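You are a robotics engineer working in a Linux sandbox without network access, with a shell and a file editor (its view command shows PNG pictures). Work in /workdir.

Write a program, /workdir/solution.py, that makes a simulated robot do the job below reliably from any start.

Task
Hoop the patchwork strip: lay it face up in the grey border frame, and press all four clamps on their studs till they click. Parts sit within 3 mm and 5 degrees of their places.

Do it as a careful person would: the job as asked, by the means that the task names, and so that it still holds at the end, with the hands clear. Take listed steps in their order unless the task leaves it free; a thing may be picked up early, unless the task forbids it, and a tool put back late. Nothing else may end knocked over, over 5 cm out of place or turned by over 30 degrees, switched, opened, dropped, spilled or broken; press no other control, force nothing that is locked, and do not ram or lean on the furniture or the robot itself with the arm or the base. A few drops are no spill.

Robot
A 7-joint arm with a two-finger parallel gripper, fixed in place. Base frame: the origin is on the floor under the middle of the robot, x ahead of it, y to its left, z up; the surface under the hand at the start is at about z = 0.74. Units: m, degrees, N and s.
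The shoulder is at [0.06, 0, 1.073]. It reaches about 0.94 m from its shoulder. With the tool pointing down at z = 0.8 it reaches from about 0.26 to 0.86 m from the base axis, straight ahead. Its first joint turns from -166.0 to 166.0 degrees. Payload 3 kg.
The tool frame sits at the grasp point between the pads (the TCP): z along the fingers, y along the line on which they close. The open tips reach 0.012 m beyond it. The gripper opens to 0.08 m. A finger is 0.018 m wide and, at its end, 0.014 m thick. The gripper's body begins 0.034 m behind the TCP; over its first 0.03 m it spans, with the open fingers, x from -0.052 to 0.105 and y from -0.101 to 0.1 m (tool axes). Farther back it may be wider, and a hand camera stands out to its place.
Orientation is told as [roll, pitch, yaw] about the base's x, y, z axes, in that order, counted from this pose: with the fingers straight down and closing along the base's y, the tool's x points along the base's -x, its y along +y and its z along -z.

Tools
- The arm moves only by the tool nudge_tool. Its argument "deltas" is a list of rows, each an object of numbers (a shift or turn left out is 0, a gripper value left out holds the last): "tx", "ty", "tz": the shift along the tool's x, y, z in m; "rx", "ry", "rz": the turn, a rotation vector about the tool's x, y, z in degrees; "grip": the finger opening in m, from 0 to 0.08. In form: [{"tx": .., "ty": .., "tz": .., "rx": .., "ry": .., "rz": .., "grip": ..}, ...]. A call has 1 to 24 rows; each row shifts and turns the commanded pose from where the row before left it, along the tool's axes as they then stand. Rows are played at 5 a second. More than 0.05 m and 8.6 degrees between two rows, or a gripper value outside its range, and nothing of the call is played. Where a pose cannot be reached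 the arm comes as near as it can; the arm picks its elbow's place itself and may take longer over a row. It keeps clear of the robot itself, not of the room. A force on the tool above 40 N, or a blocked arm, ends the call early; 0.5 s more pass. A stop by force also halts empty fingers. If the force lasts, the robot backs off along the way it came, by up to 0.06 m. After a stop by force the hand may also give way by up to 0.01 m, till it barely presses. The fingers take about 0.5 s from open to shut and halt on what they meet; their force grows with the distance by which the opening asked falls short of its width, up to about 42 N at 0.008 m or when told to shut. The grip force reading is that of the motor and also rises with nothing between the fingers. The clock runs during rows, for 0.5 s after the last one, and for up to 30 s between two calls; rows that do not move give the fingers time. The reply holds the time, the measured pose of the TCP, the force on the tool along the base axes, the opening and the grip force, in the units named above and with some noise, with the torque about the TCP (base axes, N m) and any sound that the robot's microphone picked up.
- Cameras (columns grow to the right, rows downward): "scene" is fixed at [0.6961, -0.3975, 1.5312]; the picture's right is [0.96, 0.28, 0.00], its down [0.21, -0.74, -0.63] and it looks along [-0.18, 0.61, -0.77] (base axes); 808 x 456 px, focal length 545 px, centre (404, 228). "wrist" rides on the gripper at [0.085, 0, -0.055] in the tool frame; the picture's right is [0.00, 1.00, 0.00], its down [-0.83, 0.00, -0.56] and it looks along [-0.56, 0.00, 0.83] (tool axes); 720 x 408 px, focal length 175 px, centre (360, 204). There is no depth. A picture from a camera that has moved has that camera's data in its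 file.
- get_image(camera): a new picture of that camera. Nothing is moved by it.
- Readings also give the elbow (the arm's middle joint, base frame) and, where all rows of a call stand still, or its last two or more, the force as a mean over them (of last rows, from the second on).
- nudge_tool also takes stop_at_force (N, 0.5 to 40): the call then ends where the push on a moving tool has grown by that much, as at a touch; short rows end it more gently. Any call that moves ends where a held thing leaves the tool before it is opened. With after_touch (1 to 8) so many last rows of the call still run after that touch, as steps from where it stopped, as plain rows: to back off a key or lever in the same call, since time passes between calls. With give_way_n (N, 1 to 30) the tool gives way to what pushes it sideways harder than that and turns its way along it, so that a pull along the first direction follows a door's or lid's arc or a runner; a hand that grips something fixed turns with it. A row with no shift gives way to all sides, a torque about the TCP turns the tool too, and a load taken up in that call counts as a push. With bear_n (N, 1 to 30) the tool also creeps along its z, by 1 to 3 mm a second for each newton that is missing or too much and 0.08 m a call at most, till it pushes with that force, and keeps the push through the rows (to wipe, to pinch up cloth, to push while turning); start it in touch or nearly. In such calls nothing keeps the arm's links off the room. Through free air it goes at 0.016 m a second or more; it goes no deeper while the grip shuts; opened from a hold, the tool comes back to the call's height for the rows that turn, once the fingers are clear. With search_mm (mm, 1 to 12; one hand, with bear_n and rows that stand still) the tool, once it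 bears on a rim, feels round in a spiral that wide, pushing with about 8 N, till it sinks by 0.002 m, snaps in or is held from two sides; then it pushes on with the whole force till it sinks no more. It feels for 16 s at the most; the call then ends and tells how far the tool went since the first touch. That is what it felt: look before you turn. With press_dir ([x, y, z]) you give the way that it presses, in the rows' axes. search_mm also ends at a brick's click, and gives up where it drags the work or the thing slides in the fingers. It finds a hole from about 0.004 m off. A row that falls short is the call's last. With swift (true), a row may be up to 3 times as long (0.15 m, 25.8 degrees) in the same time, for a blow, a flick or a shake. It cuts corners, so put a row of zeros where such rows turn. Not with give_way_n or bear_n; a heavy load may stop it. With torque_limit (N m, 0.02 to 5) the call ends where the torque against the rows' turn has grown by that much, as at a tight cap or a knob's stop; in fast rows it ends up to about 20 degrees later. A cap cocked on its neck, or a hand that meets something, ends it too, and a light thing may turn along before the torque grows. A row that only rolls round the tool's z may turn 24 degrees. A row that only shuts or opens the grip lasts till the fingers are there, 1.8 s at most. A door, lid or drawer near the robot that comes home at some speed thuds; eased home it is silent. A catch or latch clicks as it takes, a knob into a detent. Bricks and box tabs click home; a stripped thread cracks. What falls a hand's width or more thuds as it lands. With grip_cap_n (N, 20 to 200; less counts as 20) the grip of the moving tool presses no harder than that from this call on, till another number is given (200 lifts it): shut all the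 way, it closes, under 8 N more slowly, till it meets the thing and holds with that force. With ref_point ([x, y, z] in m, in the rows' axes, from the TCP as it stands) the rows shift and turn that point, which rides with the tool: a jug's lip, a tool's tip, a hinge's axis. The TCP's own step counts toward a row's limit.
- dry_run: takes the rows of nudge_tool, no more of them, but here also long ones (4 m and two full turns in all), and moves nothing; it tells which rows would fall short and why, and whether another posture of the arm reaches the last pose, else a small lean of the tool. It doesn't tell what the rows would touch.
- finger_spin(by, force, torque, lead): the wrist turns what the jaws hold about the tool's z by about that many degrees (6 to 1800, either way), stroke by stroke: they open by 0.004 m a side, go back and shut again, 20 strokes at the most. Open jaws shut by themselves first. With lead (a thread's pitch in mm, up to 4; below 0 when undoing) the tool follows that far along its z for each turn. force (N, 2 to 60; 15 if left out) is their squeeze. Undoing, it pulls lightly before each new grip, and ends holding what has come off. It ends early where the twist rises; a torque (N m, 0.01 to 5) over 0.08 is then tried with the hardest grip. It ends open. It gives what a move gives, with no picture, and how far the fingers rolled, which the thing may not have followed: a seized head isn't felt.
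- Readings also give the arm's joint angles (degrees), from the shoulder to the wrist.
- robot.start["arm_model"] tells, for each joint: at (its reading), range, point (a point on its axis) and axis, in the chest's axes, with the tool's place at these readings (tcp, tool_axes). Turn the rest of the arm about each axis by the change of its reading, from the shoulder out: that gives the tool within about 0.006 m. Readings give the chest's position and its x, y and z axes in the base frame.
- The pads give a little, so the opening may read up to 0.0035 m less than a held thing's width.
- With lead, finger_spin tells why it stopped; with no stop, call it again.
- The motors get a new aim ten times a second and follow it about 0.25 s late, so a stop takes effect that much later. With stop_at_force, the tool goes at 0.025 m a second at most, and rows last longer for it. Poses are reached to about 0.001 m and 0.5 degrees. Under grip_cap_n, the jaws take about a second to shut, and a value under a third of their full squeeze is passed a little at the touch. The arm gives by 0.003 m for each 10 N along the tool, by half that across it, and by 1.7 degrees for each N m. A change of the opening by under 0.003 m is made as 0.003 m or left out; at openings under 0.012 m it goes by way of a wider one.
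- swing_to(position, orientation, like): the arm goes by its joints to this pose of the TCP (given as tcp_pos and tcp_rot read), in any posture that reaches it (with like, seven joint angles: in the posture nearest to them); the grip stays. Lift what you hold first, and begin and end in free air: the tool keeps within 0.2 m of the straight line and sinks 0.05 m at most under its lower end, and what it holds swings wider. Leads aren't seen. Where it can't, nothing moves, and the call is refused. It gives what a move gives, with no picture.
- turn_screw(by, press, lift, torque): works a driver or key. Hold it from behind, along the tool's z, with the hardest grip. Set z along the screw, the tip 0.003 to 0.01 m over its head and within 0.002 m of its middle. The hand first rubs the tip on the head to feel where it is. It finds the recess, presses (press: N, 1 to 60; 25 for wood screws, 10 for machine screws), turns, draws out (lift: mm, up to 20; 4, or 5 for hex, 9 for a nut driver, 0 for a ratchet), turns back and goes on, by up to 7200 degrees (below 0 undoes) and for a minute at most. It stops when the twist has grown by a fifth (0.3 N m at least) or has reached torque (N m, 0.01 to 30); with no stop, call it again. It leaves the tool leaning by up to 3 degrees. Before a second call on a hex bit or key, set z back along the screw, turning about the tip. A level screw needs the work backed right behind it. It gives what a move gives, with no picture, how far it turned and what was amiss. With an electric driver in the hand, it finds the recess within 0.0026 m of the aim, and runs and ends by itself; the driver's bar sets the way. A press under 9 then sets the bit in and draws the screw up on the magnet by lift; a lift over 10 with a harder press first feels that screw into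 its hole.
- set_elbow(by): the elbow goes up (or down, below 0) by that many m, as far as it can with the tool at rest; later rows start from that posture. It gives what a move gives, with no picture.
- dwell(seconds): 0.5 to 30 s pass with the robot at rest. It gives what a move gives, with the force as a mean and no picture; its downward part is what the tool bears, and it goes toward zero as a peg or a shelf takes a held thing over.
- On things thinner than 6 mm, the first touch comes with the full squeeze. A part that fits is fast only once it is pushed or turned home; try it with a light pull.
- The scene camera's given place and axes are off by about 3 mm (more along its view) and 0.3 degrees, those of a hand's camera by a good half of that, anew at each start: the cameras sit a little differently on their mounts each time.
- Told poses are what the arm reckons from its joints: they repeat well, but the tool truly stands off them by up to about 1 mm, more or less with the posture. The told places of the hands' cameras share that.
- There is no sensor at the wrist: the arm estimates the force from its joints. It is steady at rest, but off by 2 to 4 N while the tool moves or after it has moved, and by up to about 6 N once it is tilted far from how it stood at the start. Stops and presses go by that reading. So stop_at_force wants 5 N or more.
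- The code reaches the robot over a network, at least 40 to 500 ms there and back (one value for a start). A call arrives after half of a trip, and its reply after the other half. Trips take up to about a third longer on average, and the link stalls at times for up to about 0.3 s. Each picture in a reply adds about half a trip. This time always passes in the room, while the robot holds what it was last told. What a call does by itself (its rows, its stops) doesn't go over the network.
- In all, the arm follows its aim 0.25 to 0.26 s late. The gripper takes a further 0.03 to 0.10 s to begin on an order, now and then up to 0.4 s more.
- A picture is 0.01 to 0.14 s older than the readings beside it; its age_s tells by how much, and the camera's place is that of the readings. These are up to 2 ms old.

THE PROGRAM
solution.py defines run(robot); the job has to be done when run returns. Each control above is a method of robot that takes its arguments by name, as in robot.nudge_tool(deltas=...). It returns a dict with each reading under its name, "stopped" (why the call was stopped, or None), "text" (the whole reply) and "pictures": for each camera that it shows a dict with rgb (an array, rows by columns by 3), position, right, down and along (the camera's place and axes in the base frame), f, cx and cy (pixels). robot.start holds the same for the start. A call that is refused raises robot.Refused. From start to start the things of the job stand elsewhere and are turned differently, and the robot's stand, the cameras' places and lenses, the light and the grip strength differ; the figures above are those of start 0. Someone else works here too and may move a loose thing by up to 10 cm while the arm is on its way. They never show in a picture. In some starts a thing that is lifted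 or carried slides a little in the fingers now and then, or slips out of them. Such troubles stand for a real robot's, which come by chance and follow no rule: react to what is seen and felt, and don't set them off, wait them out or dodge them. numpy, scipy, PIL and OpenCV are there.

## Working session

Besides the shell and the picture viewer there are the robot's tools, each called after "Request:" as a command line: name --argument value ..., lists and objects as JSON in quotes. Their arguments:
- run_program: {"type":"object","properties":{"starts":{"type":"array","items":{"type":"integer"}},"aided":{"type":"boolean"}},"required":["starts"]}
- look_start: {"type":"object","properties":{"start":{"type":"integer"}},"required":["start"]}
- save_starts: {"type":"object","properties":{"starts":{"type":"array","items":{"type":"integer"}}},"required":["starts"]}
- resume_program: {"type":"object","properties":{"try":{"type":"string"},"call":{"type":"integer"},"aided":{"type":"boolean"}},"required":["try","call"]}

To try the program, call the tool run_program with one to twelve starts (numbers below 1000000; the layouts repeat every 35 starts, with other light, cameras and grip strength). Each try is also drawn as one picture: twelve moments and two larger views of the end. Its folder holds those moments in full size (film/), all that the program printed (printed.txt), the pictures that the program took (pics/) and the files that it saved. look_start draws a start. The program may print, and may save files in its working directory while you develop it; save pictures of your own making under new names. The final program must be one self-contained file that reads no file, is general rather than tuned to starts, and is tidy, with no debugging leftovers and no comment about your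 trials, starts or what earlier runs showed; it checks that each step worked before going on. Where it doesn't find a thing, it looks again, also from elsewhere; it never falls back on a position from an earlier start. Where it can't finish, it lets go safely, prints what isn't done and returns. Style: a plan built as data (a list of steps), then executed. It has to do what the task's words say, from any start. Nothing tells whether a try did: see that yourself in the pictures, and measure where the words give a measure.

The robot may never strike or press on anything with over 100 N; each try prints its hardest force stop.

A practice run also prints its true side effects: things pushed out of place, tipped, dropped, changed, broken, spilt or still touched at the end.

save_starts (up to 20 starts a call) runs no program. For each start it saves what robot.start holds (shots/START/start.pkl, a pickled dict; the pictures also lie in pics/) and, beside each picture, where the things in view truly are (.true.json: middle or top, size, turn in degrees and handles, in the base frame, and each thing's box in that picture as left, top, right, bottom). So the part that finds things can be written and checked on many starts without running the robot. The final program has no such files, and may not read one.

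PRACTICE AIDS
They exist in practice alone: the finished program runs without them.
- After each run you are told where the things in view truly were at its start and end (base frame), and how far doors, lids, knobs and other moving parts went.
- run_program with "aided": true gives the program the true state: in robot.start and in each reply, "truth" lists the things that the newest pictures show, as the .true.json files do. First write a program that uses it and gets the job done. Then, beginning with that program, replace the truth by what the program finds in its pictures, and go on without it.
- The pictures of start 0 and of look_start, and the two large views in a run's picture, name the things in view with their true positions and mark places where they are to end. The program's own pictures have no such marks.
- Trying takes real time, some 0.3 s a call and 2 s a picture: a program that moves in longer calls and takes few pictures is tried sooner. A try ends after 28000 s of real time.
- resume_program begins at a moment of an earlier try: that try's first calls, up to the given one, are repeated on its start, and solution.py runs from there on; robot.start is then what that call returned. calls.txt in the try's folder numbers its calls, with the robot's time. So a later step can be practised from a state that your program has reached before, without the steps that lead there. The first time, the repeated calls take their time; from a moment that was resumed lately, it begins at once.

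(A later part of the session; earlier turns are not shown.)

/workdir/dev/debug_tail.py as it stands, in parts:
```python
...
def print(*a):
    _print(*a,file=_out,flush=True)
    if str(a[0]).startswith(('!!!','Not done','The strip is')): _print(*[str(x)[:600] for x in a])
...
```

Request:
run_program --starts '[110,111,112,113,114,115,116,117,118,119,120,121]'

```text
start 110: the program ran to its end; ended at 237 s after 124 calls; force stops 0; side effects: none; picture: runs/041_start110/film.png
truly, at the start (base frame, m): patchwork strip middle [0.753, 0.087, 0.766], turned -90.0 degrees; long frame clamp middle [0.715, -0.121, 0.747], turned 148.0 degrees; long frame clamp middle [0.497, 0.029, 0.747], turned 100.0 degrees; short frame clamp middle [0.835, 0.071, 0.747], turned 95.0 degrees; short frame clamp middle [0.812, 0.288, 0.747], turned -175.0 degrees; border frame middle [0.613, 0.087, 0.758], turned -90.0 degrees
truly, at the end (base frame, m): patchwork strip middle [0.614, 0.087, 0.756], turned -90.0 degrees; long frame clamp middle [0.579, 0.087, 0.765], turned 90.0 degrees; long frame clamp middle [0.647, 0.088, 0.765], turned 90.0 degrees; short frame clamp middle [0.613, 0.174, 0.765], turned 90.0 degrees; short frame clamp middle [0.614, 0.001, 0.765], turned -90.0 degrees; border frame middle [0.613, 0.088, 0.758], turned -90.0 degrees; number ring middle [0.632, -0.243, 0.76], turned -90.0 degrees; thumb nut middle [0.58, -0.243, 0.762], turned -90.0 degrees; tension spring middle [0.684, -0.243, 0.766], turned -90.0 degrees; parts board middle [0.658, -0.243, 0.752], turned 0.0 degrees; spring cup middle [0.736, -0.243, 0.76], turned -90.0 degrees; tensioner block middle [0.648, -0.383, 0.788], turned -90.0 degrees
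!!! clicks 4 pops 0 searches 1 smooth 2 aside 0 drag 0 tip-press 0 turned 0
The strip is hooped.

start 111: the program ran to its end; ended at 215 s after 123 calls; force stops 0; side effects: none; picture: runs/041_start111/film.png
truly, at the start (base frame, m): patchwork strip middle [0.753, 0.287, 0.766], turned -90.0 degrees; long frame clamp middle [0.73, 0.479, 0.747], turned 132.0 degrees; long frame clamp middle [0.643, 0.063, 0.747], turned 154.0 degrees; short frame clamp middle [0.463, 0.377, 0.747], turned 113.0 degrees; short frame clamp middle [0.848, 0.106, 0.747], turned -142.0 degrees; thumb nut middle [0.58, -0.043, 0.762], turned -90.0 degrees; number ring middle [0.632, -0.043, 0.76], turned -90.0 degrees; tension spring middle [0.684, -0.043, 0.766], turned -90.0 degrees; parts board middle [0.658, -0.043, 0.752], turned 0.0 degrees; tensioner block middle [0.648, -0.183, 0.788], turned -90.0 degrees; spring cup middle [0.736, -0.043, 0.76], turned -90.0 degrees
truly, at the end (base frame, m): patchwork strip middle [0.614, 0.288, 0.756], turned -90.0 degrees; long frame clamp middle [0.648, 0.288, 0.765], turned 90.0 degrees; long frame clamp middle [0.58, 0.288, 0.765], turned 90.0 degrees; short frame clamp middle [0.614, 0.375, 0.765], turned 90.0 degrees; short frame clamp middle [0.614, 0.202, 0.765], turned -92.0 degrees; border frame middle [0.614, 0.288, 0.758], turned -90.0 degrees; number ring middle [0.632, -0.043, 0.76], turned -90.0 degrees; thumb nut middle [0.58, -0.043, 0.762], turned -90.0 degrees; tension spring middle [0.684, -0.043, 0.766], turned -90.0 degrees; parts board middle [0.658, -0.043, 0.752], turned 0.0 degrees; spring cup middle [0.736, -0.043, 0.76], turned -90.0 degrees; tensioner block middle [0.648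, -0.183, 0.788], turned -90.0 degrees
!!! clicks 4 pops 0 searches 0 smooth 0 aside 1 drag 0 tip-press 0 turned 0
The strip is hooped.

start 112: the program ran to its end; ended at 240 s after 120 calls; force stops 0; side effects: none; picture: runs/041_start112/film.png
truly, at the start (base frame, m): patchwork strip middle [0.753, 0.187, 0.766], turned -90.0 degrees; long frame clamp middle [0.874, 0.274, 0.747], turned -26.0 degrees; long frame clamp middle [0.512, 0.079, 0.747], turned -108.0 degrees; short frame clamp middle [0.472, 0.237, 0.747], turned 160.0 degrees; short frame clamp middle [0.844, 0.023, 0.747], turned -9.0 degrees; border frame middle [0.613, 0.187, 0.758], turned -90.0 degrees; thumb nut middle [0.58, -0.143, 0.762], turned -90.0 degrees; number ring middle [0.632, -0.143, 0.76], turned -90.0 degrees; tension spring middle [0.684, -0.143, 0.766], turned -90.0 degrees; parts board middle [0.658, -0.143, 0.752], turned 0.0 degrees; spring cup middle [0.736, -0.143, 0.76], turned -90.0 degrees
truly, at the end (base frame, m): patchwork strip middle [0.613, 0.188, 0.756], turned -90.0 degrees; long frame clamp middle [0.579, 0.188, 0.765], turned -90.0 degrees; long frame clamp middle [0.647, 0.188, 0.765], turned -90.0 degrees; short frame clamp middle [0.614, 0.274, 0.765], turned 90.0 degrees; short frame clamp middle [0.613, 0.101, 0.765], turned -89.0 degrees; border frame middle [0.613, 0.188, 0.758], turned -90.0 degrees; number ring middle [0.632, -0.143, 0.76], turned -90.0 degrees; thumb nut middle [0.58, -0.143, 0.762], turned -90.0 degrees; tension spring middle [0.684, -0.143, 0.766], turned -90.0 degrees; parts board middle [0.658, -0.143, 0.752], turned 0.0 degrees; spring cup middle [0.736, -0.143, 0.76], turned -90.0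 degrees; tensioner block middle [0.648, -0.283, 0.788], turned -90.0 degrees
!!! clicks 4 pops 0 searches 1 smooth 0 aside 1 drag 0 tip-press 0 turned 0
The strip is hooped.

start 113: the program ran to its end; ended at 188 s after 107 calls; force stops 0; side effects: none; picture: runs/041_start113/film.png
truly, at the start (base frame, m): patchwork strip middle [0.753, 0.287, 0.766], turned -90.0 degrees; long frame clamp middle [0.512, 0.453, 0.747], turned -156.0 degrees; long frame clamp middle [0.524, 0.109, 0.747], turned 8.0 degrees; short frame clamp middle [0.504, 0.197, 0.747], turned 39.0 degrees; short frame clamp middle [0.625, 0.077, 0.747], turned 170.0 degrees; thumb nut middle [0.58, -0.043, 0.762], turned -90.0 degrees; number ring middle [0.632, -0.043, 0.76], turned -90.0 degrees; tensioner block middle [0.648, -0.183, 0.788], turned -90.0 degrees; parts board middle [0.658, -0.043, 0.752], turned 0.0 degrees; tension spring middle [0.684, -0.043, 0.766], turned -90.0 degrees; scrap tray middle [0.598, -0.333, 0.749], turned -90.0 degrees; spring cup middle [0.736, -0.043, 0.76], turned -90.0 degrees; rusty disc middle [0.758, -0.193, 0.742], turned -90.0 degrees
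truly, at the end (base frame, m): patchwork strip middle [0.614, 0.288, 0.756], turned -90.0 degrees; long frame clamp middle [0.648, 0.288, 0.765], turned -90.0 degrees; long frame clamp middle [0.58, 0.288, 0.765], turned 90.0 degrees; short frame clamp middle [0.613, 0.374, 0.765], turned 90.0 degrees; short frame clamp middle [0.614, 0.201, 0.765], turned -89.0 degrees; border frame middle [0.614, 0.288, 0.758], turned -90.0 degrees; number ring middle [0.632, -0.043, 0.76], turned -90.0 degrees; thumb nut middle [0.58, -0.043, 0.762], turned -90.0 degrees; tension spring middle [0.684, -0.043, 0.766], turned -90.0 degrees; parts board middle [0.658, -0.043, 0.752], turned 0.0 degrees; spring cup middle [0.736, -0.043, 0.76], turned -90.0 degrees; tensioner block middle [0.648, -0.183, 0.788], turned -90.0 degrees
!!! clicks 4 pops 0 searches 2 smooth 0 aside 0 drag 0 tip-press 0 turned 0
The strip is hooped.

start 114: the program ran to its end; ended at 668 s after 334 calls; force stops 2, the hardest at 40 N; side effects: none; picture: runs/041_start114/film.png
truly, at the start (base frame, m): patchwork strip middle [0.753, 0.187, 0.766], turned -90.0 degrees; long frame clamp middle [0.877, 0.109, 0.747], turned -59.0 degrees; long frame clamp middle [0.647, -0.028, 0.747], turned 81.0 degrees; short frame clamp middle [0.503, 0.285, 0.747], turned -127.0 degrees; short frame clamp middle [0.596, 0.427, 0.747], turned 130.0 degrees; thumb nut middle [0.58, -0.143, 0.762], turned -90.0 degrees; number ring middle [0.632, -0.143, 0.76], turned -90.0 degrees; tension spring middle [0.684, -0.143, 0.766], turned -90.0 degrees; parts board middle [0.658, -0.143, 0.752], turned 0.0 degrees; tensioner block middle [0.648, -0.283, 0.788], turned -90.0 degrees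; spring cup middle [0.736, -0.143, 0.76], turned -90.0 degrees; border frame middle [0.613, 0.187, 0.758], turned -90.0 degrees; rusty disc middle [0.758, -0.293, 0.742], turned -90.0 degrees
truly, at the end (base frame, m): patchwork strip middle [0.614, 0.187, 0.756], turned -90.0 degrees; long frame clamp middle [0.58, 0.187, 0.765], turned -90.0 degrees; long frame clamp middle [0.648, 0.187, 0.765], turned 90.0 degrees; short frame clamp middle [0.614, 0.274, 0.765], turned -90.0 degrees; short frame clamp middle [0.614, 0.101, 0.765], turned 90.0 degrees; border frame middle [0.614, 0.187, 0.758], turned -90.0 degrees; number ring middle [0.632, -0.143, 0.76], turned -90.0 degrees; thumb nut middle [0.58, -0.143, 0.762], turned -90.0 degrees; tension spring middle [0.684, -0.143, 0.766], turned -90.0 degrees; parts board middle [0.658, -0.143, 0.752], turned 0.0 degrees; spring cup middle [0.736, -0.143, 0.76], turned -90.0 degrees; tensioner block middle [0.648, -0.283, 0.788], turned -90.0 degrees
!!!!! 232.0 to be done again: lay the strip in the frame; press on the far long clamp; press on the left short clamp; press on the near long clamp
!!!!! 264.6 the fingers did not close on the long clamp on its side
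!!!!! 337.6 the fingers did not close on the long clamp
!!!!! 558.4 the arm was stopped: stopped in row 6: the held thing left the tool; the commanded pose is now the measured one
!!! clicks 7 pops 3 searches 1 smooth 2 aside 5 drag 1 tip-press 0 turned 0
The strip is hooped.

start 115: the program ran to its end; ended at 237 s after 129 calls; force stops 1, the hardest at 40 N; side effects: none; picture: runs/041_start115/film.png
truly, at the start (base frame, m): patchwork strip middle [0.753, 0.187, 0.766], turned -90.0 degrees; long frame clamp middle [0.694, 0.345, 0.747], turned -2.0 degrees; long frame clamp middle [0.875, 0.122, 0.747], turned 177.0 degrees; short frame clamp middle [0.675, 0.431, 0.747], turned 82.0 degrees; short frame clamp middle [0.653, 0.04, 0.747], turned 128.0 degrees; thumb nut middle [0.58, -0.143, 0.762], turned -90.0 degrees; number ring middle [0.632, -0.143, 0.76], turned -90.0 degrees; tensioner block middle [0.648, -0.283, 0.788], turned -90.0 degrees; tension spring middle [0.684, -0.143, 0.766], turned -90.0 degrees; parts board middle [0.658, -0.143, 0.752], turned 0.0 degrees; spring cup middle [0.736, -0.143, 0.76], turned -90.0 degrees; scrap tray middle [0.598, -0.433, 0.749], turned -90.0 degrees; rusty disc middle [0.758, -0.293, 0.742], turned -90.0 degrees; spare disc holder middle [0.718, -0.423, 0.752], turned -90.0 degrees
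truly, at the end (base frame, m): patchwork strip middle [0.614, 0.188, 0.756], turned -89.0 degrees; long frame clamp middle [0.647, 0.187, 0.765], turned -90.0 degrees; long frame clamp middle [0.579, 0.187, 0.765], turned -90.0 degrees; short frame clamp middle [0.614, 0.101, 0.765], turned 90.0 degrees; short frame clamp middle [0.613, 0.274, 0.765], turned 90.0 degrees; border frame middle [0.613, 0.187, 0.758], turned -90.0 degrees; number ring middle [0.632, -0.143, 0.76], turned -90.0 degrees; thumb nut middle [0.58, -0.143, 0.762], turned -90.0 degrees; tension spring middle [0.684, -0.143, 0.766], turned -90.0 degrees; parts board middle [0.658, -0.143, 0.752], turned 0.0 degrees; spring cup middle [0.736, -0.143, 0.76], turned -90.0 degrees; tensioner block middle [0.648, -0.283, 0.788], turned -90.0 degrees
!!! clicks 4 pops 0 searches 0 smooth 1 aside 1 drag 0 tip-press 0 turned 0
The strip is hooped.

start 116: the program ran to its end; ended at 207 s after 109 calls; force stops 1, the hardest at 48 N; side effects: none; picture: runs/041_start116/film.png
truly, at the start (base frame, m): patchwork strip middle [0.382, -0.683, 0.766], turned -135.0 degrees; long frame clamp middle [0.538, -0.577, 0.747], turned 162.0 degrees; long frame clamp middle [0.164, -0.801, 0.747], turned -81.0 degrees; short frame clamp middle [0.207, -0.41, 0.747], turned 170.0 degrees; short frame clamp middle [0.095, -0.716, 0.747], turned -58.0 degrees; border frame middle [0.283, -0.584, 0.758], turned -135.0 degrees
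truly, at the end (base frame, m): patchwork strip middle [0.283, -0.584, 0.756], turned -134.0 degrees; long frame clamp middle [0.258, -0.561, 0.765], turned -134.0 degrees; long frame clamp middle [0.307, -0.608, 0.765], turned -134.0 degrees; short frame clamp middle [0.343, -0.523, 0.765], turned 45.0 degrees; short frame clamp middle [0.222, -0.646, 0.765], turned 44.0 degrees; border frame middle [0.283, -0.585, 0.758], turned -134.0 degrees; number ring middle [0.063, -0.831, 0.76], turned -135.0 degrees; thumb nut middle [0.026, -0.794, 0.762], turned -135.0 degrees; tension spring middle [0.1, -0.868, 0.766], turned -135.0 degrees; parts board middle [0.081, -0.849, 0.752], turned -45.0 degrees; spring cup middle [0.136, -0.904, 0.76], turned -135.0 degrees; tensioner block middle [-0.025, -0.941, 0.788], turned -135.0 degrees
!!! clicks 4 pops 0 searches 1 smooth 0 aside 0 drag 0 tip-press 0 turned 0
The strip is hooped.

start 117: the program ran to its end; ended at 318 s after 147 calls; force stops 0; side effects: none; picture: runs/041_start117/film.png
truly, at the start (base frame, m): patchwork strip middle [0.753, 0.387, 0.766], turned -90.0 degrees; long frame clamp middle [0.67, 0.633, 0.747], turned 23.0 degrees; long frame clamp middle [0.505, 0.196, 0.747], turned -108.0 degrees; short frame clamp middle [0.521, 0.535, 0.747], turned -132.0 degrees; short frame clamp middle [0.625, 0.181, 0.747], turned 110.0 degrees; border frame middle [0.613, 0.387, 0.758], turned -90.0 degrees
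truly, at the end (base frame, m): patchwork strip middle [0.613, 0.388, 0.756], turned -90.0 degrees; long frame clamp middle [0.579, 0.388, 0.765], turned -90.0 degrees; long frame clamp middle [0.647, 0.388, 0.765], turned -90.0 degrees; short frame clamp middle [0.613, 0.474, 0.765], turned -90.0 degrees; short frame clamp middle [0.614, 0.301, 0.765], turned 91.0 degrees; border frame middle [0.613, 0.388, 0.758], turned -90.0 degrees; number ring middle [0.632, 0.057, 0.76], turned -90.0 degrees; thumb nut middle [0.58, 0.057, 0.762], turned -90.0 degrees; tension spring middle [0.684, 0.057, 0.766], turned -90.0 degrees; parts board middle [0.658, 0.057, 0.752], turned 0.0 degrees; spring cup middle [0.736, 0.057, 0.76], turned -90.0 degrees; tensioner block middle [0.648, -0.083, 0.788], turned -90.0 degrees
!!!!! 126.5 the fingers did not close on the long clamp
!!! clicks 4 pops 0 searches 2 smooth 1 aside 1 drag 0 tip-press 0 turned 0
The strip is hooped.

start 118: the program ran to its end; ended at 200 s after 106 calls; force stops 0; side effects: none; picture: runs/041_start118/film.png
truly, at the start (base frame, m): patchwork strip middle [0.803, 0.287, 0.766], turned -90.0 degrees; long frame clamp middle [0.511, 0.381, 0.747], turned -85.0 degrees; long frame clamp middle [0.586, 0.097, 0.747], turned 28.0 degrees; short frame clamp middle [0.554, 0.198, 0.747], turned -143.0 degrees; short frame clamp middle [0.745, 0.101, 0.747], turned -13.0 degrees; thumb nut middle [0.63, -0.043, 0.762], turned -90.0 degrees; number ring middle [0.682, -0.043, 0.76], turned -90.0 degrees; parts board middle [0.708, -0.043, 0.752], turned 0.0 degrees; tension spring middle [0.734, -0.043, 0.766], turned -90.0 degrees; tensioner block middle [0.698, -0.183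, 0.788], turned -90.0 degrees
truly, at the end (base frame, m): patchwork strip middle [0.663, 0.286, 0.756], turned -90.0 degrees; long frame clamp middle [0.697, 0.286, 0.765], turned -90.0 degrees; long frame clamp middle [0.629, 0.287, 0.765], turned 90.0 degrees; short frame clamp middle [0.664, 0.373, 0.765], turned -91.0 degrees; short frame clamp middle [0.663, 0.2, 0.765], turned -90.0 degrees; border frame middle [0.663, 0.287, 0.758], turned -90.0 degrees; number ring middle [0.682, -0.043, 0.76], turned -90.0 degrees; thumb nut middle [0.63, -0.043, 0.762], turned -90.0 degrees; tension spring middle [0.734, -0.043, 0.766], turned -90.0 degrees; parts board middle [0.708, -0.043, 0.752], turned 0.0 degrees; spring cup middle [0.786, -0.043, 0.76], turned -90.0 degrees; tensioner block middle [0.698, -0.183, 0.788], turned -90.0 degrees
!!! clicks 4 pops 0 searches 1 smooth 0 aside 0 drag 0 tip-press 0 turned 0
The strip is hooped.

start 119: the program ran to its end; ended at 265 s after 125 calls; force stops 0; side effects: none; picture: runs/041_start119/film.png
truly, at the start (base frame, m): patchwork strip middle [0.753, 0.087, 0.766], turned -90.0 degrees; long frame clamp middle [0.762, 0.338, 0.747], turned 16.0 degrees; long frame clamp middle [0.585, -0.082, 0.747], turned 178.0 degrees; short frame clamp middle [0.513, 0.187, 0.747], turned 113.0 degrees; short frame clamp middle [0.73, -0.072, 0.747], turned -116.0 degrees; border frame middle [0.613, 0.087, 0.758], turned -90.0 degrees
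truly, at the end (base frame, m): patchwork strip middle [0.614, 0.087, 0.756], turned -90.0 degrees; long frame clamp middle [0.58, 0.087, 0.765], turned -90.0 degrees; long frame clamp middle [0.648, 0.087, 0.765], turned -90.0 degrees; short frame clamp middle [0.614, 0.174, 0.765], turned 90.0 degrees; short frame clamp middle [0.614, 0.001, 0.765], turned -89.0 degrees; border frame middle [0.614, 0.087, 0.758], turned -90.0 degrees; number ring middle [0.632, -0.243, 0.76], turned -90.0 degrees; thumb nut middle [0.58, -0.243, 0.762], turned -90.0 degrees; tension spring middle [0.684, -0.243, 0.766], turned -90.0 degrees; parts board middle [0.658, -0.243, 0.752], turned 0.0 degrees; spring cup middle [0.736, -0.243, 0.76], turned -90.0 degrees; tensioner block middle [0.648, -0.383, 0.788], turned -90.0 degrees
!!!!! 45.4 the arm was stopped: stopped in row 6: the held thing left the tool; the commanded pose is now the measured one
!!! clicks 4 pops 0 searches 0 smooth 2 aside 0 drag 0 tip-press 0 turned 0
The strip is hooped.

start 120: the program ran to its end; ended at 216 s after 125 calls; force stops 0; side effects: none; picture: runs/041_start120/film.png
truly, at the start (base frame, m): patchwork strip middle [0.803, 0.237, 0.766], turned -90.0 degrees; long frame clamp middle [0.659, 0.419, 0.747], turned -40.0 degrees; long frame clamp middle [0.622, 0.022, 0.747], turned 111.0 degrees; short frame clamp middle [0.514, 0.356, 0.747], turned 61.0 degrees; short frame clamp middle [0.857, 0.038, 0.747], turned 51.0 degrees; border frame middle [0.663, 0.237, 0.758], turned -90.0 degrees
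truly, at the end (base frame, m): patchwork strip middle [0.664, 0.237, 0.756], turned -90.0 degrees; long frame clamp middle [0.698, 0.237, 0.765], turned -90.0 degrees; long frame clamp middle [0.63, 0.237, 0.765], turned 90.0 degrees; short frame clamp middle [0.664, 0.323, 0.765], turned 90.0 degrees; short frame clamp middle [0.664, 0.15, 0.765], turned 89.0 degrees; border frame middle [0.664, 0.237, 0.758], turned -90.0 degrees; number ring middle [0.682, -0.093, 0.76], turned -90.0 degrees; thumb nut middle [0.63, -0.093, 0.762], turned -90.0 degrees; tension spring middle [0.734, -0.093, 0.766], turned -90.0 degrees; parts board middle [0.708, -0.093, 0.752], turned 0.0 degrees; spring cup middle [0.786, -0.093, 0.76], turned -90.0 degrees; tensioner block middle [0.698, -0.233, 0.788], turned -90.0 degrees
!!! clicks 4 pops 0 searches 1 smooth 0 aside 1 drag 0 tip-press 0 turned 0
The strip is hooped.

start 121: the program ran to its end; ended at 232 s after 124 calls; force stops 0; side effects: none; picture: runs/041_start121/film.png
truly, at the start (base frame, m): patchwork strip middle [0.753, 0.287, 0.766], turned -90.0 degrees; long frame clamp middle [0.574, 0.526, 0.747], turned 97.0 degrees; long frame clamp middle [0.374, 0.167, 0.747], turned -33.0 degrees; short frame clamp middle [0.706, 0.491, 0.747], turned 69.0 degrees; short frame clamp middle [0.792, 0.081, 0.747], turned 52.0 degrees; thumb nut middle [0.58, -0.043, 0.762], turned -90.0 degrees; number ring middle [0.632, -0.043, 0.76], turned -90.0 degrees; tension spring middle [0.684, -0.043, 0.766], turned -90.0 degrees; parts board middle [0.658, -0.043, 0.752], turned 0.0 degrees; spring cup middle [0.736, -0.043, 0.76], turned -90.0 degrees; border frame middle [0.613, 0.287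, 0.758], turned -90.0 degrees; tensioner block middle [0.648, -0.183, 0.788], turned -90.0 degrees
truly, at the end (base frame, m): patchwork strip middle [0.613, 0.287, 0.756], turned -90.0 degrees; long frame clamp middle [0.647, 0.286, 0.765], turned 90.0 degrees; long frame clamp middle [0.579, 0.286, 0.765], turned 90.0 degrees; short frame clamp middle [0.613, 0.373, 0.765], turned 90.0 degrees; short frame clamp middle [0.613, 0.2, 0.765], turned 89.0 degrees; border frame middle [0.613, 0.286, 0.758], turned -90.0 degrees; number ring middle [0.632, -0.043, 0.76], turned -90.0 degrees; thumb nut middle [0.58, -0.043, 0.762], turned -90.0 degrees; tension spring middle [0.684, -0.043, 0.766], turned -90.0 degrees; parts board middle [0.658, -0.043, 0.752], turned 0.0 degrees; spring cup middle [0.736, -0.043, 0.76], turned -90.0 degrees; tensioner block middle [0.648, -0.183, 0.788], turned -90.0 degrees
!!! clicks 4 pops 0 searches 1 smooth 0 aside 1 drag 0 tip-press 0 turned 0
The strip is hooped.
```

```bash
cd /workdir; n=$(grep -n "pop" runs/041_start114/log.txt | head -1 | cut -d: -f1); sed -n "$((n-42)),$((n+8))p" runs/041_start114/log.txt | grep -v "search\|sup 0.[0-5]" | cut -c1-300; echo; grep -n "INSPECT\|=====\|draw_in\|push_in" runs/041_start114/log.txt | head -30 | cut -c1-200; echo; grep -l "pop" runs/0[23]*/log.txt runs/04*/log.txt | xargs grep -c "heard.*pop" | grep -v ":0"
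```

```text
   MEASURED long clamp (78.0,264.7,-11.3) y31.0 t0.0
   grasp c6.8 room5.6 off-6 z7.8 lean10 sl-6 w22/34 stretch 0.711
155.0 hover/travel/move/follow n3  [0.8723, 0.1151, 0.8143] [-5.8, 10.0, 120.9] e[0.5, -0.5, 0.1]/0.2 F[-0.1, 0.4, 0.8] g0.034/0.1 J[2, 69, 14, 50, -25, 55, -102]~-107 
160.1 bring/pick/lower/follow n22 [8] [0.8722, 0.1149, 0.7597] [-5.8, 10.0, 120.9] e[0.4, -0.7, 0.5]/0.2 F[1.1, -0.1, 1.1] g0.034/0.0 J[3, 77, 13, 43, -25, 53, -102]~-107 
161.3 clamp/bring/pick/grip n2 [60] [0.8723, 0.1149, 0.7598] [-5.8, 10.0, 120.9] e[0.5, -0.7, 0.6]/0.2 F[1.0, -0.1, 1.1] g0.0211/46.0 J[3, 77, 13, 43, -25, 53, -102]~-107 
163.4 lift/rise/move/follow n7  [0.8723, 0.1154, 0.8] [-5.8, 10.0, 120.9] e[0.5, -0.2, 0.7]/0.2 F[2.1, 0.1, -1.8] g0.0211/46.1 J[2, 71, 14, 48, -25, 54, -102]~-107 
   pic23 bring/pick/lift/measure_held long clamp (877.2,110.2,786.6) y-58.5 t5.3 sup 0.93 moved [-0.2, 0.1, -0.3, -0.4, -0.3, -0.4]
166.6 line_up/travel/move/follow n10  [0.579, 0.1944, 0.7986] [-0.7, 9.8, 90.0] e[0.5, 0.1, 0.1]/0.5 F[2.3, -1.4, -1.1] g0.0211/46.2 J[12, 29, 9, 122, -25, 34, -48]~-51 
   pic24 clamp/bring/line_up/measure_held long clamp (578.7,187.0,785.1) y-90.3 t0.3 sup 0.96 moved [0.4, -0.4, 0.0, -0.5, -0.1, -0.4]
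   pic24 clamp/bring/line_up/measure_frame frame (613.5,187.8,758.1) y-90.2 t0.0 sup 0.86 moved [-0.5, 1.2, 0.1, 0.0, -0.0, -0.3]
168.4 bring/line_up/move/follow n4  [0.5803, 0.1948, 0.7906] [-0.7, 9.8, 90.1] e[1.0, -0.4, -0.0]/0.3 F[1.4, -0.9, -0.2] g0.0211/46.6 J[13, 31, 9, 122, -26, 34, -48]~-51 
172.3 clamp/set_on_studs/lower/follow n21 [16] [0.5798, 0.1951, 0.7786] [-1.2, 9.9, 89.9] e[0.2, -0.1, 12.0]/0.7 F[1.9, -2.0, 0.5] g0.021/45.8 J[13, 32, 8, 121, -27, 32, -46]~-49 TOUCH16
175.5 press_held/press/lower/follow n22 [33] [0.5795, 0.1949, 0.7771] [-0.7, 9.9, 89.9] e[-0.1, -0.3, 27.1]/0.4 F[-0.7, -4.1, 1.7] g0.0208/45.7 J[13, 32, 8, 121, -27, 32, -47]~-50 heard: snap | TOUCH12
177.2 clamp/press_held/release/grip n2 [200] [0.5794, 0.1949, 0.7771] [-0.8, 9.9, 89.9] e[-0.2, -0.3, 0.0]/0.5 F[2.0, -2.0, 0.2] g0.0298/0.0 J[13, 32, 8, 121, -27, 32, -46]~-49 
179.2 release/rise/move/follow n7  [0.5802, 0.1952, 0.8213] [-0.5, 9.6, 90.0] e[0.6, 0.0, -0.8]/0.2 F[1.8, -0.8, -0.2] g0.0298/0.1 J[11, 27, 10, 122, -24, 36, -50]~-53 
181.3 inspect/travel/move/follow n7  [0.5803, 0.1881, 0.83] [-0.3, 0.2, 89.5] e[1.3, 0.2, -0.1]/0.5 F[1.1, -0.4, -0.6] g0.0298/0.1 J[3, 25, 16, 126, -14, 30, -60]~-69 
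182.6 inspect/travel/move/follow n3  [0.5792, 0.1879, 0.83] [-0.3, 0.2, 89.5] e[0.2, -0.0, -0.1]/0.5 F[1.3, -1.2, -0.9] g0.0298/0.0 J[3, 25, 16, 126, -14, 30, -60]~-69 
   pic25 clamp/press_lying/inspect long clamp (579.1,188.3,764.0) y-90.0 t0.8 sup 1.00 moved [-0.4, 0.0, -1.1, 0.6, 0.6, 0.2]
   pic25 clamp/press_lying/inspect/measure_frame frame (613.1,187.9,758.0) y-90.0 t0.1 sup 0.89 moved [-0.7, 0.7, -0.0, 0.0, -0.1, -0.0]
   INSPECT long clamp [-0.42, 0.49, -0.99, 0.62, 0.57, -0.01]
===== press on the left short clamp
   grasp c0.0 room6.0 off0 z3.0 lean0 sl0 w22/34 stretch 0.424
185.7 hover/travel/move/follow n10  [0.4515, 0.3074, 0.8099] [0.2, 0.1, 147.9] e[0.2, -0.1, -0.1]/0.4 F[2.0, -1.1, -0.1] g0.0298/0.2 J[6, 24, 29, 136, -27, 25, -90]~-109 
187.2 bring/approach/hover/grip n2 [200] [0.4515, 0.3074, 0.8099] [0.2, 0.1, 147.9] e[0.2, -0.1, -0.1]/0.4 F[2.0, -1.1, -0.1] g0.0339/0.0 J[6, 24, 29, 136, -27, 25, -90]~-109 
   pic26 measure/locate/examine/judged short clamp (453.0,306.8,746.8) y150.0 t0.1 sup 0.98 moved [0.0, -0.4, -0.2, 0.0, 0.1, -0.4]
   MEASURED short clamp (-119.7,-159.2,-11.2) y-120.1 t0.1
   grasp c0.0 room5.8 off0 z3.0 lean0 sl0 w22/34 stretch 0.425
189.2 hover/travel/move/follow n3  [0.4538, 0.307, 0.8089] [0.1, 0.1, 149.8] e[0.8, 0.1, -0.9]/0.2 F[1.0, -1.0, 0.2] g0.0339/0.1 J[6, 24, 29, 136, -28, 26, -92]~-112 
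194.0 bring/pick/lower/follow n21 [8] [0.4539, 0.307, 0.7539] [0.1, 0.1, 149.8] e[0.9, 0.1, -0.9]/0.2 F[1.4, 0.1, 1.5] g0.0339/0.0 J[11, 32, 22, 133, -35, 20, -86]~-111 
195.3 clamp/bring/pick/grip n2 [60] [0.4539, 0.307, 0.754] [0.1, 0.1, 149.8] e[0.9, 0.1, -0.8]/0.2 F[1.4, 0.1, 1.6] g0.021/46.6 J[11, 32, 22, 133, -35, 20, -86]~-111 
197.2 lift/rise/move/follow n6  [0.4537, 0.3071, 0.7917] [0.2, 0.1, 149.8] e[0.7, 0.2, -0.5]/0.3 F[1.8, -0.4, -1.6] g0.021/45.6 J[7, 27, 27, 135, -30, 24, -90]~-111 
   pic27 bring/pick/lift/measure_held short clamp (452.5,307.4,783.9) y149.9 t0.7 sup 1.00 moved [0.6, 0.3, -0.7, -0.1, -0.7, 0.1]
199.6 line_up/travel/move/follow n7  [0.6147, 0.2749, 0.7921] [0.3, 0.7, 179.8] e[0.5, -0.3, -0.8]/0.2 F[1.8, -1.3, -0.1] g0.021/45.5 J[-3, 42, 30, 109, -34, 37, -131]~-152 
   pic28 clamp/bring/line_up/measure_held short clamp (613.6,275.2,784.6) y179.8 t0.2 sup 0.97 moved [-0.0, -0.4, 0.3, -0.1, 0.1, 0.0]
   pic28 clamp/bring/line_up/measure_frame frame (613.7,188.2,758.4) y-90.1 t0.1 sup 0.73 moved [-0.9, 1.4, 0.4, -0.0, -0.1, -0.1]
201.4 bring/line_up/move/follow n4  [0.6153, 0.2738, 0.7839] [0.3, 0.6, 179.8] e[0.3, -1.0, -1.0]/0.2 F[1.4, -0.9, 0.6] g0.021/45.5 J[-3, 43, 30, 109, -35, 37, -131]~-153 
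204.2 clamp/set_on_studs/lower/follow n20 [16] [0.6163, 0.274, 0.7803] [0.3, 0.6, 179.8] e[1.3, -0.5, 19.4]/0.2 F[1.6, -1.2, 1.1] g0.021/45.4 J[-3, 43, 29, 109, -35, 37, -131]~-153 TOUCH10
208.6 set_on_studs/feel_for_fit/bear/follow n6 [12, 4] [0.6135, 0.2747, 0.7735] [0.1, 1.0, 179.9] e[-1.5, 0.2, -6.8]/0.3 F[1.9, -1.4, 0.5] g0.021/46.6 J[-2, 44, 29, 109, -36, 35, -130]~-152 the tool went since the first touch: [-0.0027, 0.0003, -0.0068] | stopped in row 6: it sank and bears again, o
211.5 press_held/press/lower/follow n22 [33] [0.6136, 0.2743, 0.7724] [0.2, 0.9, 179.9] e[0.1, -0.4, 27.5]/0.1 F[1.6, 0.2, 1.0] g0.021/46.7 J[-2, 44, 29, 109, -36, 36, -130]~-152 heard: snap | stopped in row 12: the force on the tool passed its limit at 40 N (the readings are from after the stop); t
212.6 clamp/press_held/release/grip n2 [200] [0.6149, 0.2744, 0.7771] [0.4, 0.7, 179.7] e[1.4, -0.3, 4.7]/0.5 F[-0.5, -3.3, 11.3] g0.0303/1.3 J[-2, 44, 29, 109, -36, 36, -130]~-152 heard: pop, pop, pop
214.7 release/rise/move/follow n7  [0.6151, 0.2747, 0.8165] [0.1, 0.6, 179.8] e[1.6, 0.0, -0.9]/0.4 F[2.0, -0.3, -1.5] g0.03/0.1 J[-5, 39, 32, 110, -33, 39, -132]~-153 
215.9 release/rise/move/follow n3  [0.614, 0.2746, 0.8173] [0.1, 0.6, 179.8] e[0.5, -0.1, -0.1]/0.4 F[2.2, -1.0, -1.4] g0.03/0.1 J[-5, 39, 32, 110, -33, 39, -132]~-153 
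217.2 inspect/travel/move/follow n3  [0.6143, 0.2751, 0.8298] [0.2, -0.1, 179.8] e[0.4, -0.1, -0.6]/0.3 F[2.2, -1.1, -1.2] g0.03/0.1 J[-6, 38, 33, 110, -31, 41, -134]~-153 
   pic29 clamp/press_lying/inspect short clamp (611.5,274.7,764.3) y-0.8 t0.6 sup 0.77 moved [-2.3, -0.4, -1.1, 0.4, 0.5, -0.7]
   pic29 clamp/press_lying/inspect/measure_frame frame (613.6,187.8,758.2) y-90.1 t0.1 sup 0.89 moved [-0.5, 1.3, 0.2, -0.0, -0.1, -0.1]
   INSPECT short clamp [-2.27, -0.02, -0.93, 0.42, 0.46, -0.67]
===== press on the right short clamp
221.1 inspect/travel/move/follow n14  [0.6145, 0.1879, 0.8219] [0.4, -0.2, 90.1] e[0.9, 0.1, 0.2]/0.5 F[2.0, -0.4, -0.6] g0.03/0.0 J[1, 30, 17, 119, -15, 33, -62]~-72 

1:===== find the frame
12:===== see that the frame is clear
163:===== lay the strip in the frame
189:   INSPECT strip [-0.08, -0.36, 0.03, -0.02, -0.06, 0.13]
190:===== press on the far long clamp
240:   INSPECT long clamp [-0.41, -0.56, -0.68, -0.0, 0.01, -0.0]
241:===== press on the near long clamp
270:   INSPECT long clamp [-0.42, 0.49, -0.99, 0.62, 0.57, -0.01]
271:===== press on the left short clamp
298:   INSPECT short clamp [-2.27, -0.02, -0.93, 0.42, 0.46, -0.67]
299:===== press on the right short clamp
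303:   INSPECT strip [1.38, 0.03, 9.2, 0.18, 6.8, -0.22]
307:   INSPECT long clamp [1.94, 5.22, 12.74, -4.75, -3.1, -2.69]
325:   INSPECT long clamp [4.06, -19.77, -0.51, 12.99, -2.66, 28.61]
329:   INSPECT short clamp [-1.75, 0.68, -1.08, 0.75, 1.0, -0.81]
332:===== see that the frame is clear
411:===== see that the frame is clear
534:===== see that the frame is clear
713:===== lay the strip in the frame
739:   INSPECT strip [-0.01, 1.3, 1.65, 3.22, -0.04, -0.2]
740:485.1 lay/draw_in/touch/grip n2 [200] [0.6123, 0.1886, 0.8214] [0.0, 0.1, 89.9] e[0.2, 0.2, -0.2]/0.1 F[2.0, 0.0, -1.1] g0.0039/0.1 J[-1, 30, 19, 119, -18, 33, -59]~-71 
742:489.4 draw_in/touch/lower/follow n16 [5] [0.6089, 0.188, 0.7724] [0.0, 0.1, 89.9] e[0.7, -0.0, 8.8]/0.1 F[2.4, 0.2, 1.9] g0.0037/0.1 J[1, 36, 16, 118, -21, 28, -57]~-71 TOUCH11
743:490.8 draw_in/slide/bear/follow n4 [7, 18] [0.6089, 0.1864, 0.7719] [-0.3, 0.0, 90.0] e[0.7, 1.4, -0.5]/0.3 F[2.0, 2.2, 6.2] g0.0037/0.1 J[1, 36, 16, 118, -21, 28, -57]~-71 
749:   INSPECT strip [0.21, 1.21, 1.56, 3.05, 0.03, -0.19]
750:497.0 lay/push_in/grip n2 [200] [0.6118, 0.1877, 0.8214] [0.4, 0.1, 90.0] e[-0.3, -0.2, -0.1]/0.4 F[2.8, -1.6, -0.6] g0.0379/0.0 J[-1, 30, 20, 119, -18, 34, -59]~-71 
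751:500.5 push_in/travel/move/follow n14  [0.6542, 0.1868, 0.7945] [0.1, 0.3, 0.0] e[-0.2, -0.4, -0.5]/0.3 F[1.0, -0.7, -0.8] g0.0379/0.0 J[16, 37, 1, 110, -1, 34, 18]~17 
752:504.0 lay/push_in/lower/follow n14 [6] [0.6534, 0.1869, 0.7708] [0.1, 0.3, 0.0] e[-1.0, -0.3, -0.2]/0.3 F[2.7, -0.4, 1.6] g0.0379/0.0 J[16, 40, 1, 109, -1, 32, 18]~17 
753:505.6 lay/push_in/follow n5 [8] [0.647, 0.1867, 0.7712] [0.1, 0.3, 0.0] e[-0.8, -0.5, 0.2]/0.3 F[3.5, 0.1, 0.1] g0.0379/0.0 J[16, 39, 1, 111, -1, 31, 18]~17 
754:506.9 lay/push_in/move/follow n3  [0.6501, 0.1864, 0.7713] [0.1, 0.3, 0.0] e[-0.7, -0.8, 0.3]/0.3 F[2.0, 0.4, 0.0] g0.0379/0.1 J[16, 39, 1, 110, -1, 31, 18]~17 
755:508.6 push_in/rise/move/follow n5  [0.6502, 0.1868, 0.7955] [0.1, 0.3, 0.0] e[-0.6, -0.3, -0.5]/0.3 F[2.2, -0.8, -2.4] g0.0379/0.1 J[16, 36, 2, 111, -1, 33, 18]~17 

runs/030_start76/log.txt:1
runs/041_start114/log.txt:1
```

View /workdir/runs/041_start114/film.png

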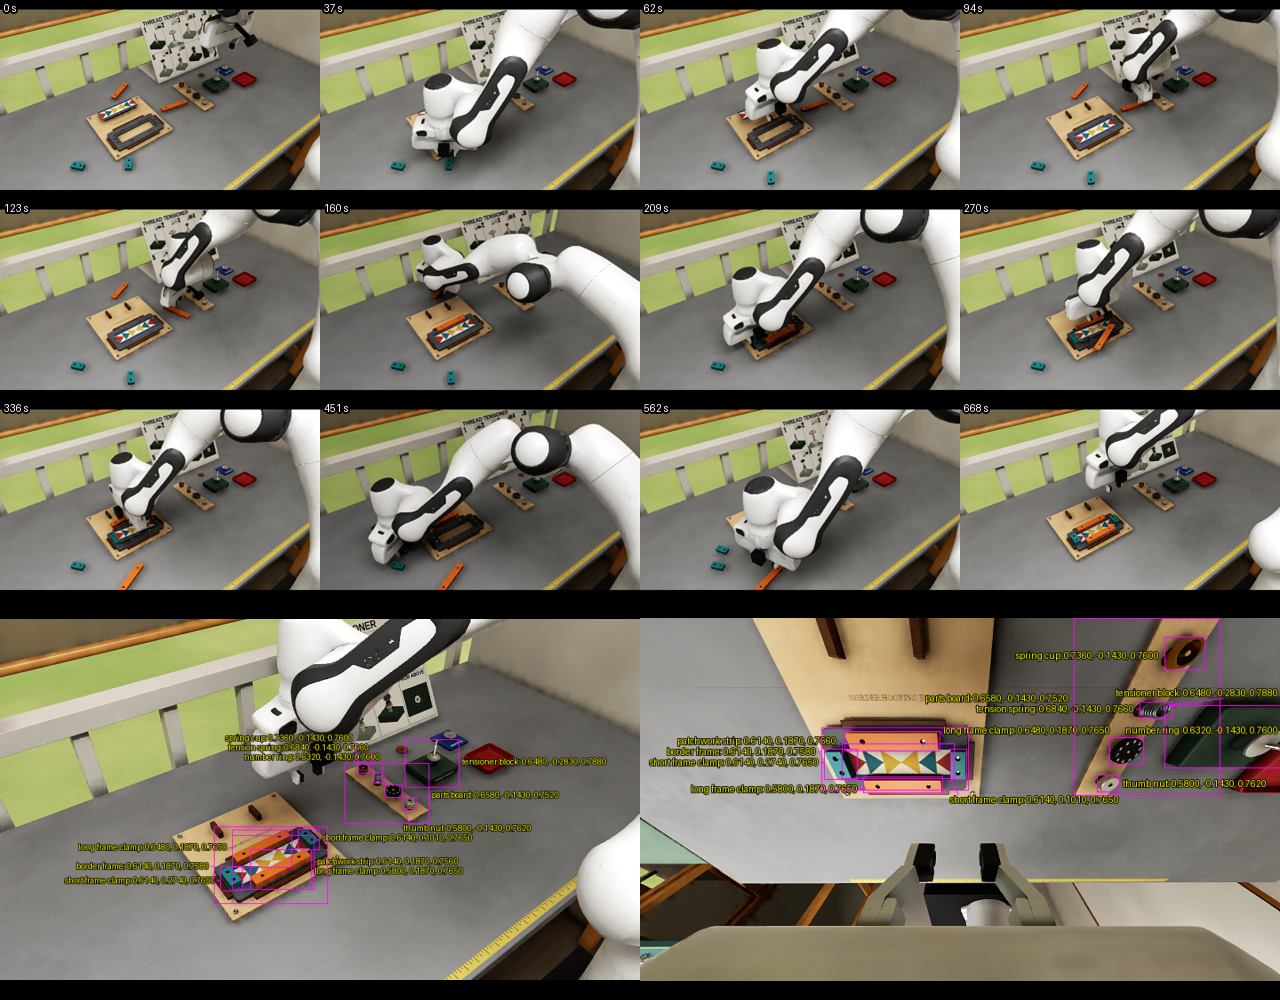

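```bash
cd /workdir; n=$(grep -n "heard.*pop" runs/030_start76/log.txt | head -1 | cut -d: -f1); sed -n "$((n-9)),$((n+5))p" runs/030_start76/log.txt | grep -v "search\|sup 0.[0-5]" | cut -c1-330; grep INSPECT runs/030_start76/log.txt | head -6;  echo; grep "heard.*pop" -B1 runs/041_start114/log.txt | cut -c1-420; ls runs/041_start114 runs/041_start114/film; grep -n "212\.\|211\." runs/041_start114/calls.txt | cut -c1-200
```

```text
152.4 pick/rise/move/follow n6  [0.4633, 0.3772, 0.794] [0.3, -0.1, 23.6] e[0.5, -0.2, 0.3]/0.3 F[1.1, 0.9, -0.8] g0.0209/44.8 J[33, 29, 9, 126, -9, 26, 26]~19 
   pic19 clamp/bring/pick/measure_held short clamp (463.6,377.6,785.2) y23.8 t0.3 sup 0.98 moved [0.8, 0.2, -0.2, -0.1, -0.3, 0.2]
155.0 line_up/travel/move/follow n6  [0.6124, 0.3749, 0.794] [0.2, 0.4, -0.4] e[0.1, -0.1, 0.2]/0.3 F[0.3, 0.6, 1.8] g0.0209/44.9 J[31, 43, 3, 98, -3, 39, 36]~34 
   pic20 clamp/bring/line_up/measure_held short clamp (613.5,374.9,784.9) y-0.5 t0.7 sup 0.98 moved [0.8, -0.1, -0.3, -0.2, -0.9, -0.1]
   pic20 clamp/bring/line_up/measure_frame frame (613.3,288.0,758.5) y-89.8 t0.1 sup 0.90 moved [-0.6, 0.5, 0.5, -0.0, -0.1, -0.0]
157.3 bring/line_up/move/follow n4  [0.6122, 0.3749, 0.7875] [0.5, 0.8, 0.2] e[0.2, -0.2, 0.9]/0.5 F[0.8, 0.7, 2.1] g0.0209/45.0 J[31, 44, 4, 98, -3, 39, 35]~33 
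160.9 clamp/set_on_studs/lower/follow n21 [16] [0.613, 0.3752, 0.7809] [0.4, 0.8, 0.0] e[1.0, 0.1, 18.3]/0.5 F[-1.0, 1.5, 1.9] g0.0209/45.3 J[31, 45, 4, 97, -3, 38, 36]~33 TOUCH14
163.6 set_on_studs/feel_for_fit/bear/follow n6 [12, 4] [0.6125, 0.3752, 0.7749] [0.6, 0.8, 0.4] e[0.5, 0.1, -6.0]/0.5 F[-0.5, 0.5, 2.7] g0.0209/44.8 J[31, 45, 4, 97, -3, 38, 35]~32 the tool went since the first touch: [-0.0001, -0.0002, -0.0058] | stopped in row 6: it sank and bears again, or is held from two sides; the commande
167.1 set_on_studs/press/lower/follow n22 [33] [0.6133, 0.3753, 0.7747] [0.6, 0.8, 0.4] e[0.8, 0.1, 28.4]/0.0 F[-1.6, -0.7, 6.4] g0.0209/45.2 J[31, 45, 4, 97, -3, 38, 35]~32 TOUCH14
169.2 clamp/set_on_studs/release/grip n2 [200] [0.6136, 0.3749, 0.7787] [0.4, 0.8, 0.3] e[1.1, -0.3, 4.0]/0.2 F[-0.5, -1.2, 12.0] g0.0306/0.8 J[31, 45, 4, 97, -3, 38, 35]~33 heard: pop, pop
171.5 release/rise/move/follow n7  [0.6129, 0.3755, 0.8188] [0.6, 0.9, 0.3] e[0.4, 0.3, -0.9]/0.1 F[0.0, -0.2, -0.3] g0.0304/0.1 J[30, 40, 4, 99, -2, 42, 35]~32 
173.0 inspect/travel/move/follow n3  [0.6134, 0.3748, 0.8297] [0.0, 0.1, 0.3] e[0.4, -0.2, -0.8]/0.2 F[-0.6, 0.7, -0.7] g0.0304/0.1 J[31, 39, 4, 99, -3, 42, 36]~34 
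   pic21 clamp/inspect short clamp (614.7,376.5,766.4) y0.8 t7.2 sup 0.98 moved [1.7, 1.4, 0.9, -6.3, -3.5, 0.4]
   pic21 clamp/inspect/measure_frame frame (613.7,288.0,758.2) y-89.7 t0.1 sup 0.95 moved [-0.6, 0.9, 0.2, -0.1, -0.1, 0.1]
   INSPECT short clamp [1.4, 1.45, 1.11, -6.26, -3.51, 0.3]
   INSPECT strip [0.1, -0.13, 0.01, 0.1, -0.09, -0.43]
   INSPECT long clamp [-0.27, -0.55, -0.37, 1.08, 0.12, -0.01]
   INSPECT long clamp [-0.12, 0.35, -0.46, -0.01, 0.22, 0.03]
   INSPECT short clamp [1.4, 1.45, 1.11, -6.26, -3.51, 0.3]

211.5 press_held/press/lower/follow n22 [33] [0.6136, 0.2743, 0.7724] [0.2, 0.9, 179.9] e[0.1, -0.4, 27.5]/0.1 F[1.6, 0.2, 1.0] g0.021/46.7 J[-2, 44, 29, 109, -36, 36, -130]~-152 heard: snap | stopped in row 12: the force on the tool passed its limit at 40 N (the readings are from after the stop); the commanded pose is now the measured one
212.6 clamp/press_held/release/grip n2 [200] [0.6149, 0.2744, 0.7771] [0.4, 0.7, 179.7] e[1.4, -0.3, 4.7]/0.5 F[-0.5, -3.3, 11.3] g0.0303/1.3 J[-2, 44, 29, 109, -36, 36, -130]~-152 heard: pop, pop, pop
runs/041_start114:
calls.txt
film
film.png
log.txt
pics
printed.txt
solution.py
views.pkl

runs/041_start114/film:
00_0s.png
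01_37s.png
02_62s.png
03_94s.png
04_123s.png
05_160s.png
06_209s.png
07_270s.png
08_336s.png
09_451s.png
10_562s.png
11_668s.png
111:111 211.5 s nudge_tool
112:112 212.6 s nudge_tool
```

```bash
cd /workdir; cat > solution.py <<'E'
import numpy as np, cv2
def run(robot):
    s=robot.start
    print(s['text'][:600])
    for c in ('wrist','scene'):
        r=robot.get_image(camera=c)
        cv2.imwrite(f'my_{c}.png',r['pictures'][c]['rgb'][...,::-1])
        for t in r.get('truth',[]) if isinstance(r.get('truth'),list) else [r.get('truth')]:
            if 'frame' in str(t) or 'strip' in str(t): print(c,str(t)[:330])
    r=robot.dwell(seconds=1); print(r['tcp_pos'],r['ft_force'],r['finger_gap'])
E
```

```text
(no output)
```

Request:
resume_program --try "041_start114" --call 112 --aided true

```text
start 114: the program ran to its end; ended at 215 s after 3 calls; force stops 2, the hardest at 40 N; side effects: hoop strip is still touched; picture: runs/042_start114/film.png
truly, at the start (base frame, m): patchwork strip middle [0.753, 0.187, 0.766], turned -90.0 degrees; long frame clamp middle [0.877, 0.109, 0.747], turned -59.0 degrees; long frame clamp middle [0.647, -0.028, 0.747], turned 81.0 degrees; short frame clamp middle [0.503, 0.285, 0.747], turned -127.0 degrees; short frame clamp middle [0.596, 0.427, 0.747], turned 130.0 degrees; thumb nut middle [0.58, -0.143, 0.762], turned -90.0 degrees; number ring middle [0.632, -0.143, 0.76], turned -90.0 degrees; tension spring middle [0.684, -0.143, 0.766], turned -90.0 degrees; parts board middle [0.658, -0.143, 0.752], turned 0.0 degrees; tensioner block middle [0.648, -0.283, 0.788], turned -90.0 degrees; spring cup middle [0.736, -0.143, 0.76], turned -90.0 degrees; border frame middle [0.613, 0.187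, 0.758], turned -90.0 degrees; rusty disc middle [0.758, -0.293, 0.742], turned -90.0 degrees
truly, at the end (base frame, m): patchwork strip middle [0.614, 0.184, 0.76], turned -90.0 degrees; long frame clamp middle [0.58, 0.188, 0.769], turned -90.0 degrees; long frame clamp middle [0.648, 0.187, 0.769], turned 90.0 degrees; short frame clamp middle [0.614, 0.276, 0.769], turned -90.0 degrees; short frame clamp middle [0.596, 0.427, 0.747], turned 130.0 degrees; border frame middle [0.614, 0.188, 0.758], turned -90.0 degrees; number ring middle [0.632, -0.143, 0.76], turned -90.0 degrees; thumb nut middle [0.58, -0.143, 0.762], turned -90.0 degrees; parts board middle [0.658, -0.143, 0.752], turned 0.0 degrees; tension spring middle [0.684, -0.143, 0.766], turned -90.0 degrees; spring cup middle [0.736, -0.143, 0.76], turned -90.0 degrees
time_s: 212.6
tcp_pos: [0.615, 0.2742, 0.7771]
tcp_rot: [0.4, 0.7, 179.7]
ft_force: [-0.5, -3.3, 11.3]
mean force: [-1.21, -3.38, 9.22]
moment: [-0.27, 0.25, -0.06]
finger_gap: 0.0303
finger_force: 1.7
joint angles: [-2.3, 43.7, 29.0, 108.6, -35.5, 36.4, -130.5]
elbow: [0.3322, 0.029, 1.2521]
joints allow a turn about the tool's z of: [310.0, -90.0]
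chest position: [-0.0002, 0.0, 1.0731]
chest axes: [[1.0, 0.0, 0.0003], [0.0, 1.0, 0.0002], [-0.0003, -0.0002, 1.0]]
heard: pop, pop, pop
stops so far: 2, the hardest at 40 N
wrist {'name': 'patchwork strip', 'centre': [0.614, 0.184, 0.76], 'size': [0.16, 0.055, 0.003], 'yaw': -90.0, 'tilt': 3, 'foot_top_z': [0.754, 0.766]}
wrist {'name': 'long frame clamp', 'centre': [0.58, 0.188, 0.769], 'size': [0.12, 0.022, 0.014], 'yaw': -90.0, 'tilt': 4, 'foot_top_z': [0.758, 0.779]}
wrist {'name': 'long frame clamp', 'centre': [0.648, 0.187, 0.769], 'size': [0.12, 0.022, 0.014], 'yaw': 90.0, 'tilt': 4, 'foot_top_z': [0.758, 0.779]}
wrist {'name': 'short frame clamp', 'centre': [0.614, 0.276, 0.769], 'size': [0.022, 0.042, 0.014], 'yaw': -90.0, 'tilt': 18, 'foot_top_z': [0.759, 0.78]}
wrist {'name': 'short frame clamp', 'centre': [0.596, 0.427, 0.747], 'size': [0.022, 0.042, 0.014], 'yaw': 130.0, 'tilt': 0, 'foot_top_z': [0.74, 0.754]}
wrist {'name': 'border frame', 'centre': [0.614, 0.188, 0.758], 'size': [0.2, 0.096, 0.017], 'yaw': -90.0, 'tilt': 0, 'foot_top_z': [0.749, 0.766]}
scene {'name': 'patchwork strip', 'centre': [0.614, 0.184, 0.76], 'size': [0.16, 0.055, 0.003], 'yaw': -90.0, 'tilt': 3, 'foot_top_z': [0.754, 0.766]}
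scene {'name': 'long frame clamp', 'centre': [0.58, 0.188, 0.769], 'size': [0.12, 0.022, 0.014], 'yaw': -90.0, 'tilt': 4, 'foot_top_z': [0.758, 0.779]}
scene {'name': 'long frame clamp', 'centre': [0.648, 0.187, 0.769], 'size': [0.12, 0.022, 0.014], 'yaw': 90.0, 'tilt': 4, 'foot_top_z': [0.758, 0.779]}
scene {'name': 'short frame clamp', 'centre': [0.614, 0.276, 0.769], 'size': [0.022, 0.042, 0.014], 'yaw': -90.0, 'tilt': 18, 'foot_top_z': [0.759, 0.78]}
scene {'name': 'short frame clamp', 'centre': [0.596, 0.427, 0.747], 'size': [0.022, 0.042, 0.014], 'yaw': 130.0, 'tilt': 0, 'foot_top_z': [0.74, 0.754]}
scene {'name': 'border frame', 'centre': [0.614, 0.188, 0.758], 'size': [0.2, 0.096, 0.017], 'yaw': -90.0, 'tilt': 0, 'foot_top_z': [0.749, 0.766]}
[0.6155, 0.2742, 0.7774] [0.2, -3.1, 10.9] 0.0303
```

```bash
cd /workdir; python - <<'E'
import cv2,numpy as np
a=cv2.imread('runs/042_start114/my_wrist.png'); b=cv2.imread('runs/042_start114/my_scene.png')
a=cv2.resize(a[120:330,220:500],None,fx=4,fy=4,interpolation=cv2.INTER_CUBIC)
cv2.imwrite('dev/a.png',a)
E
```

```text
(no output)
```

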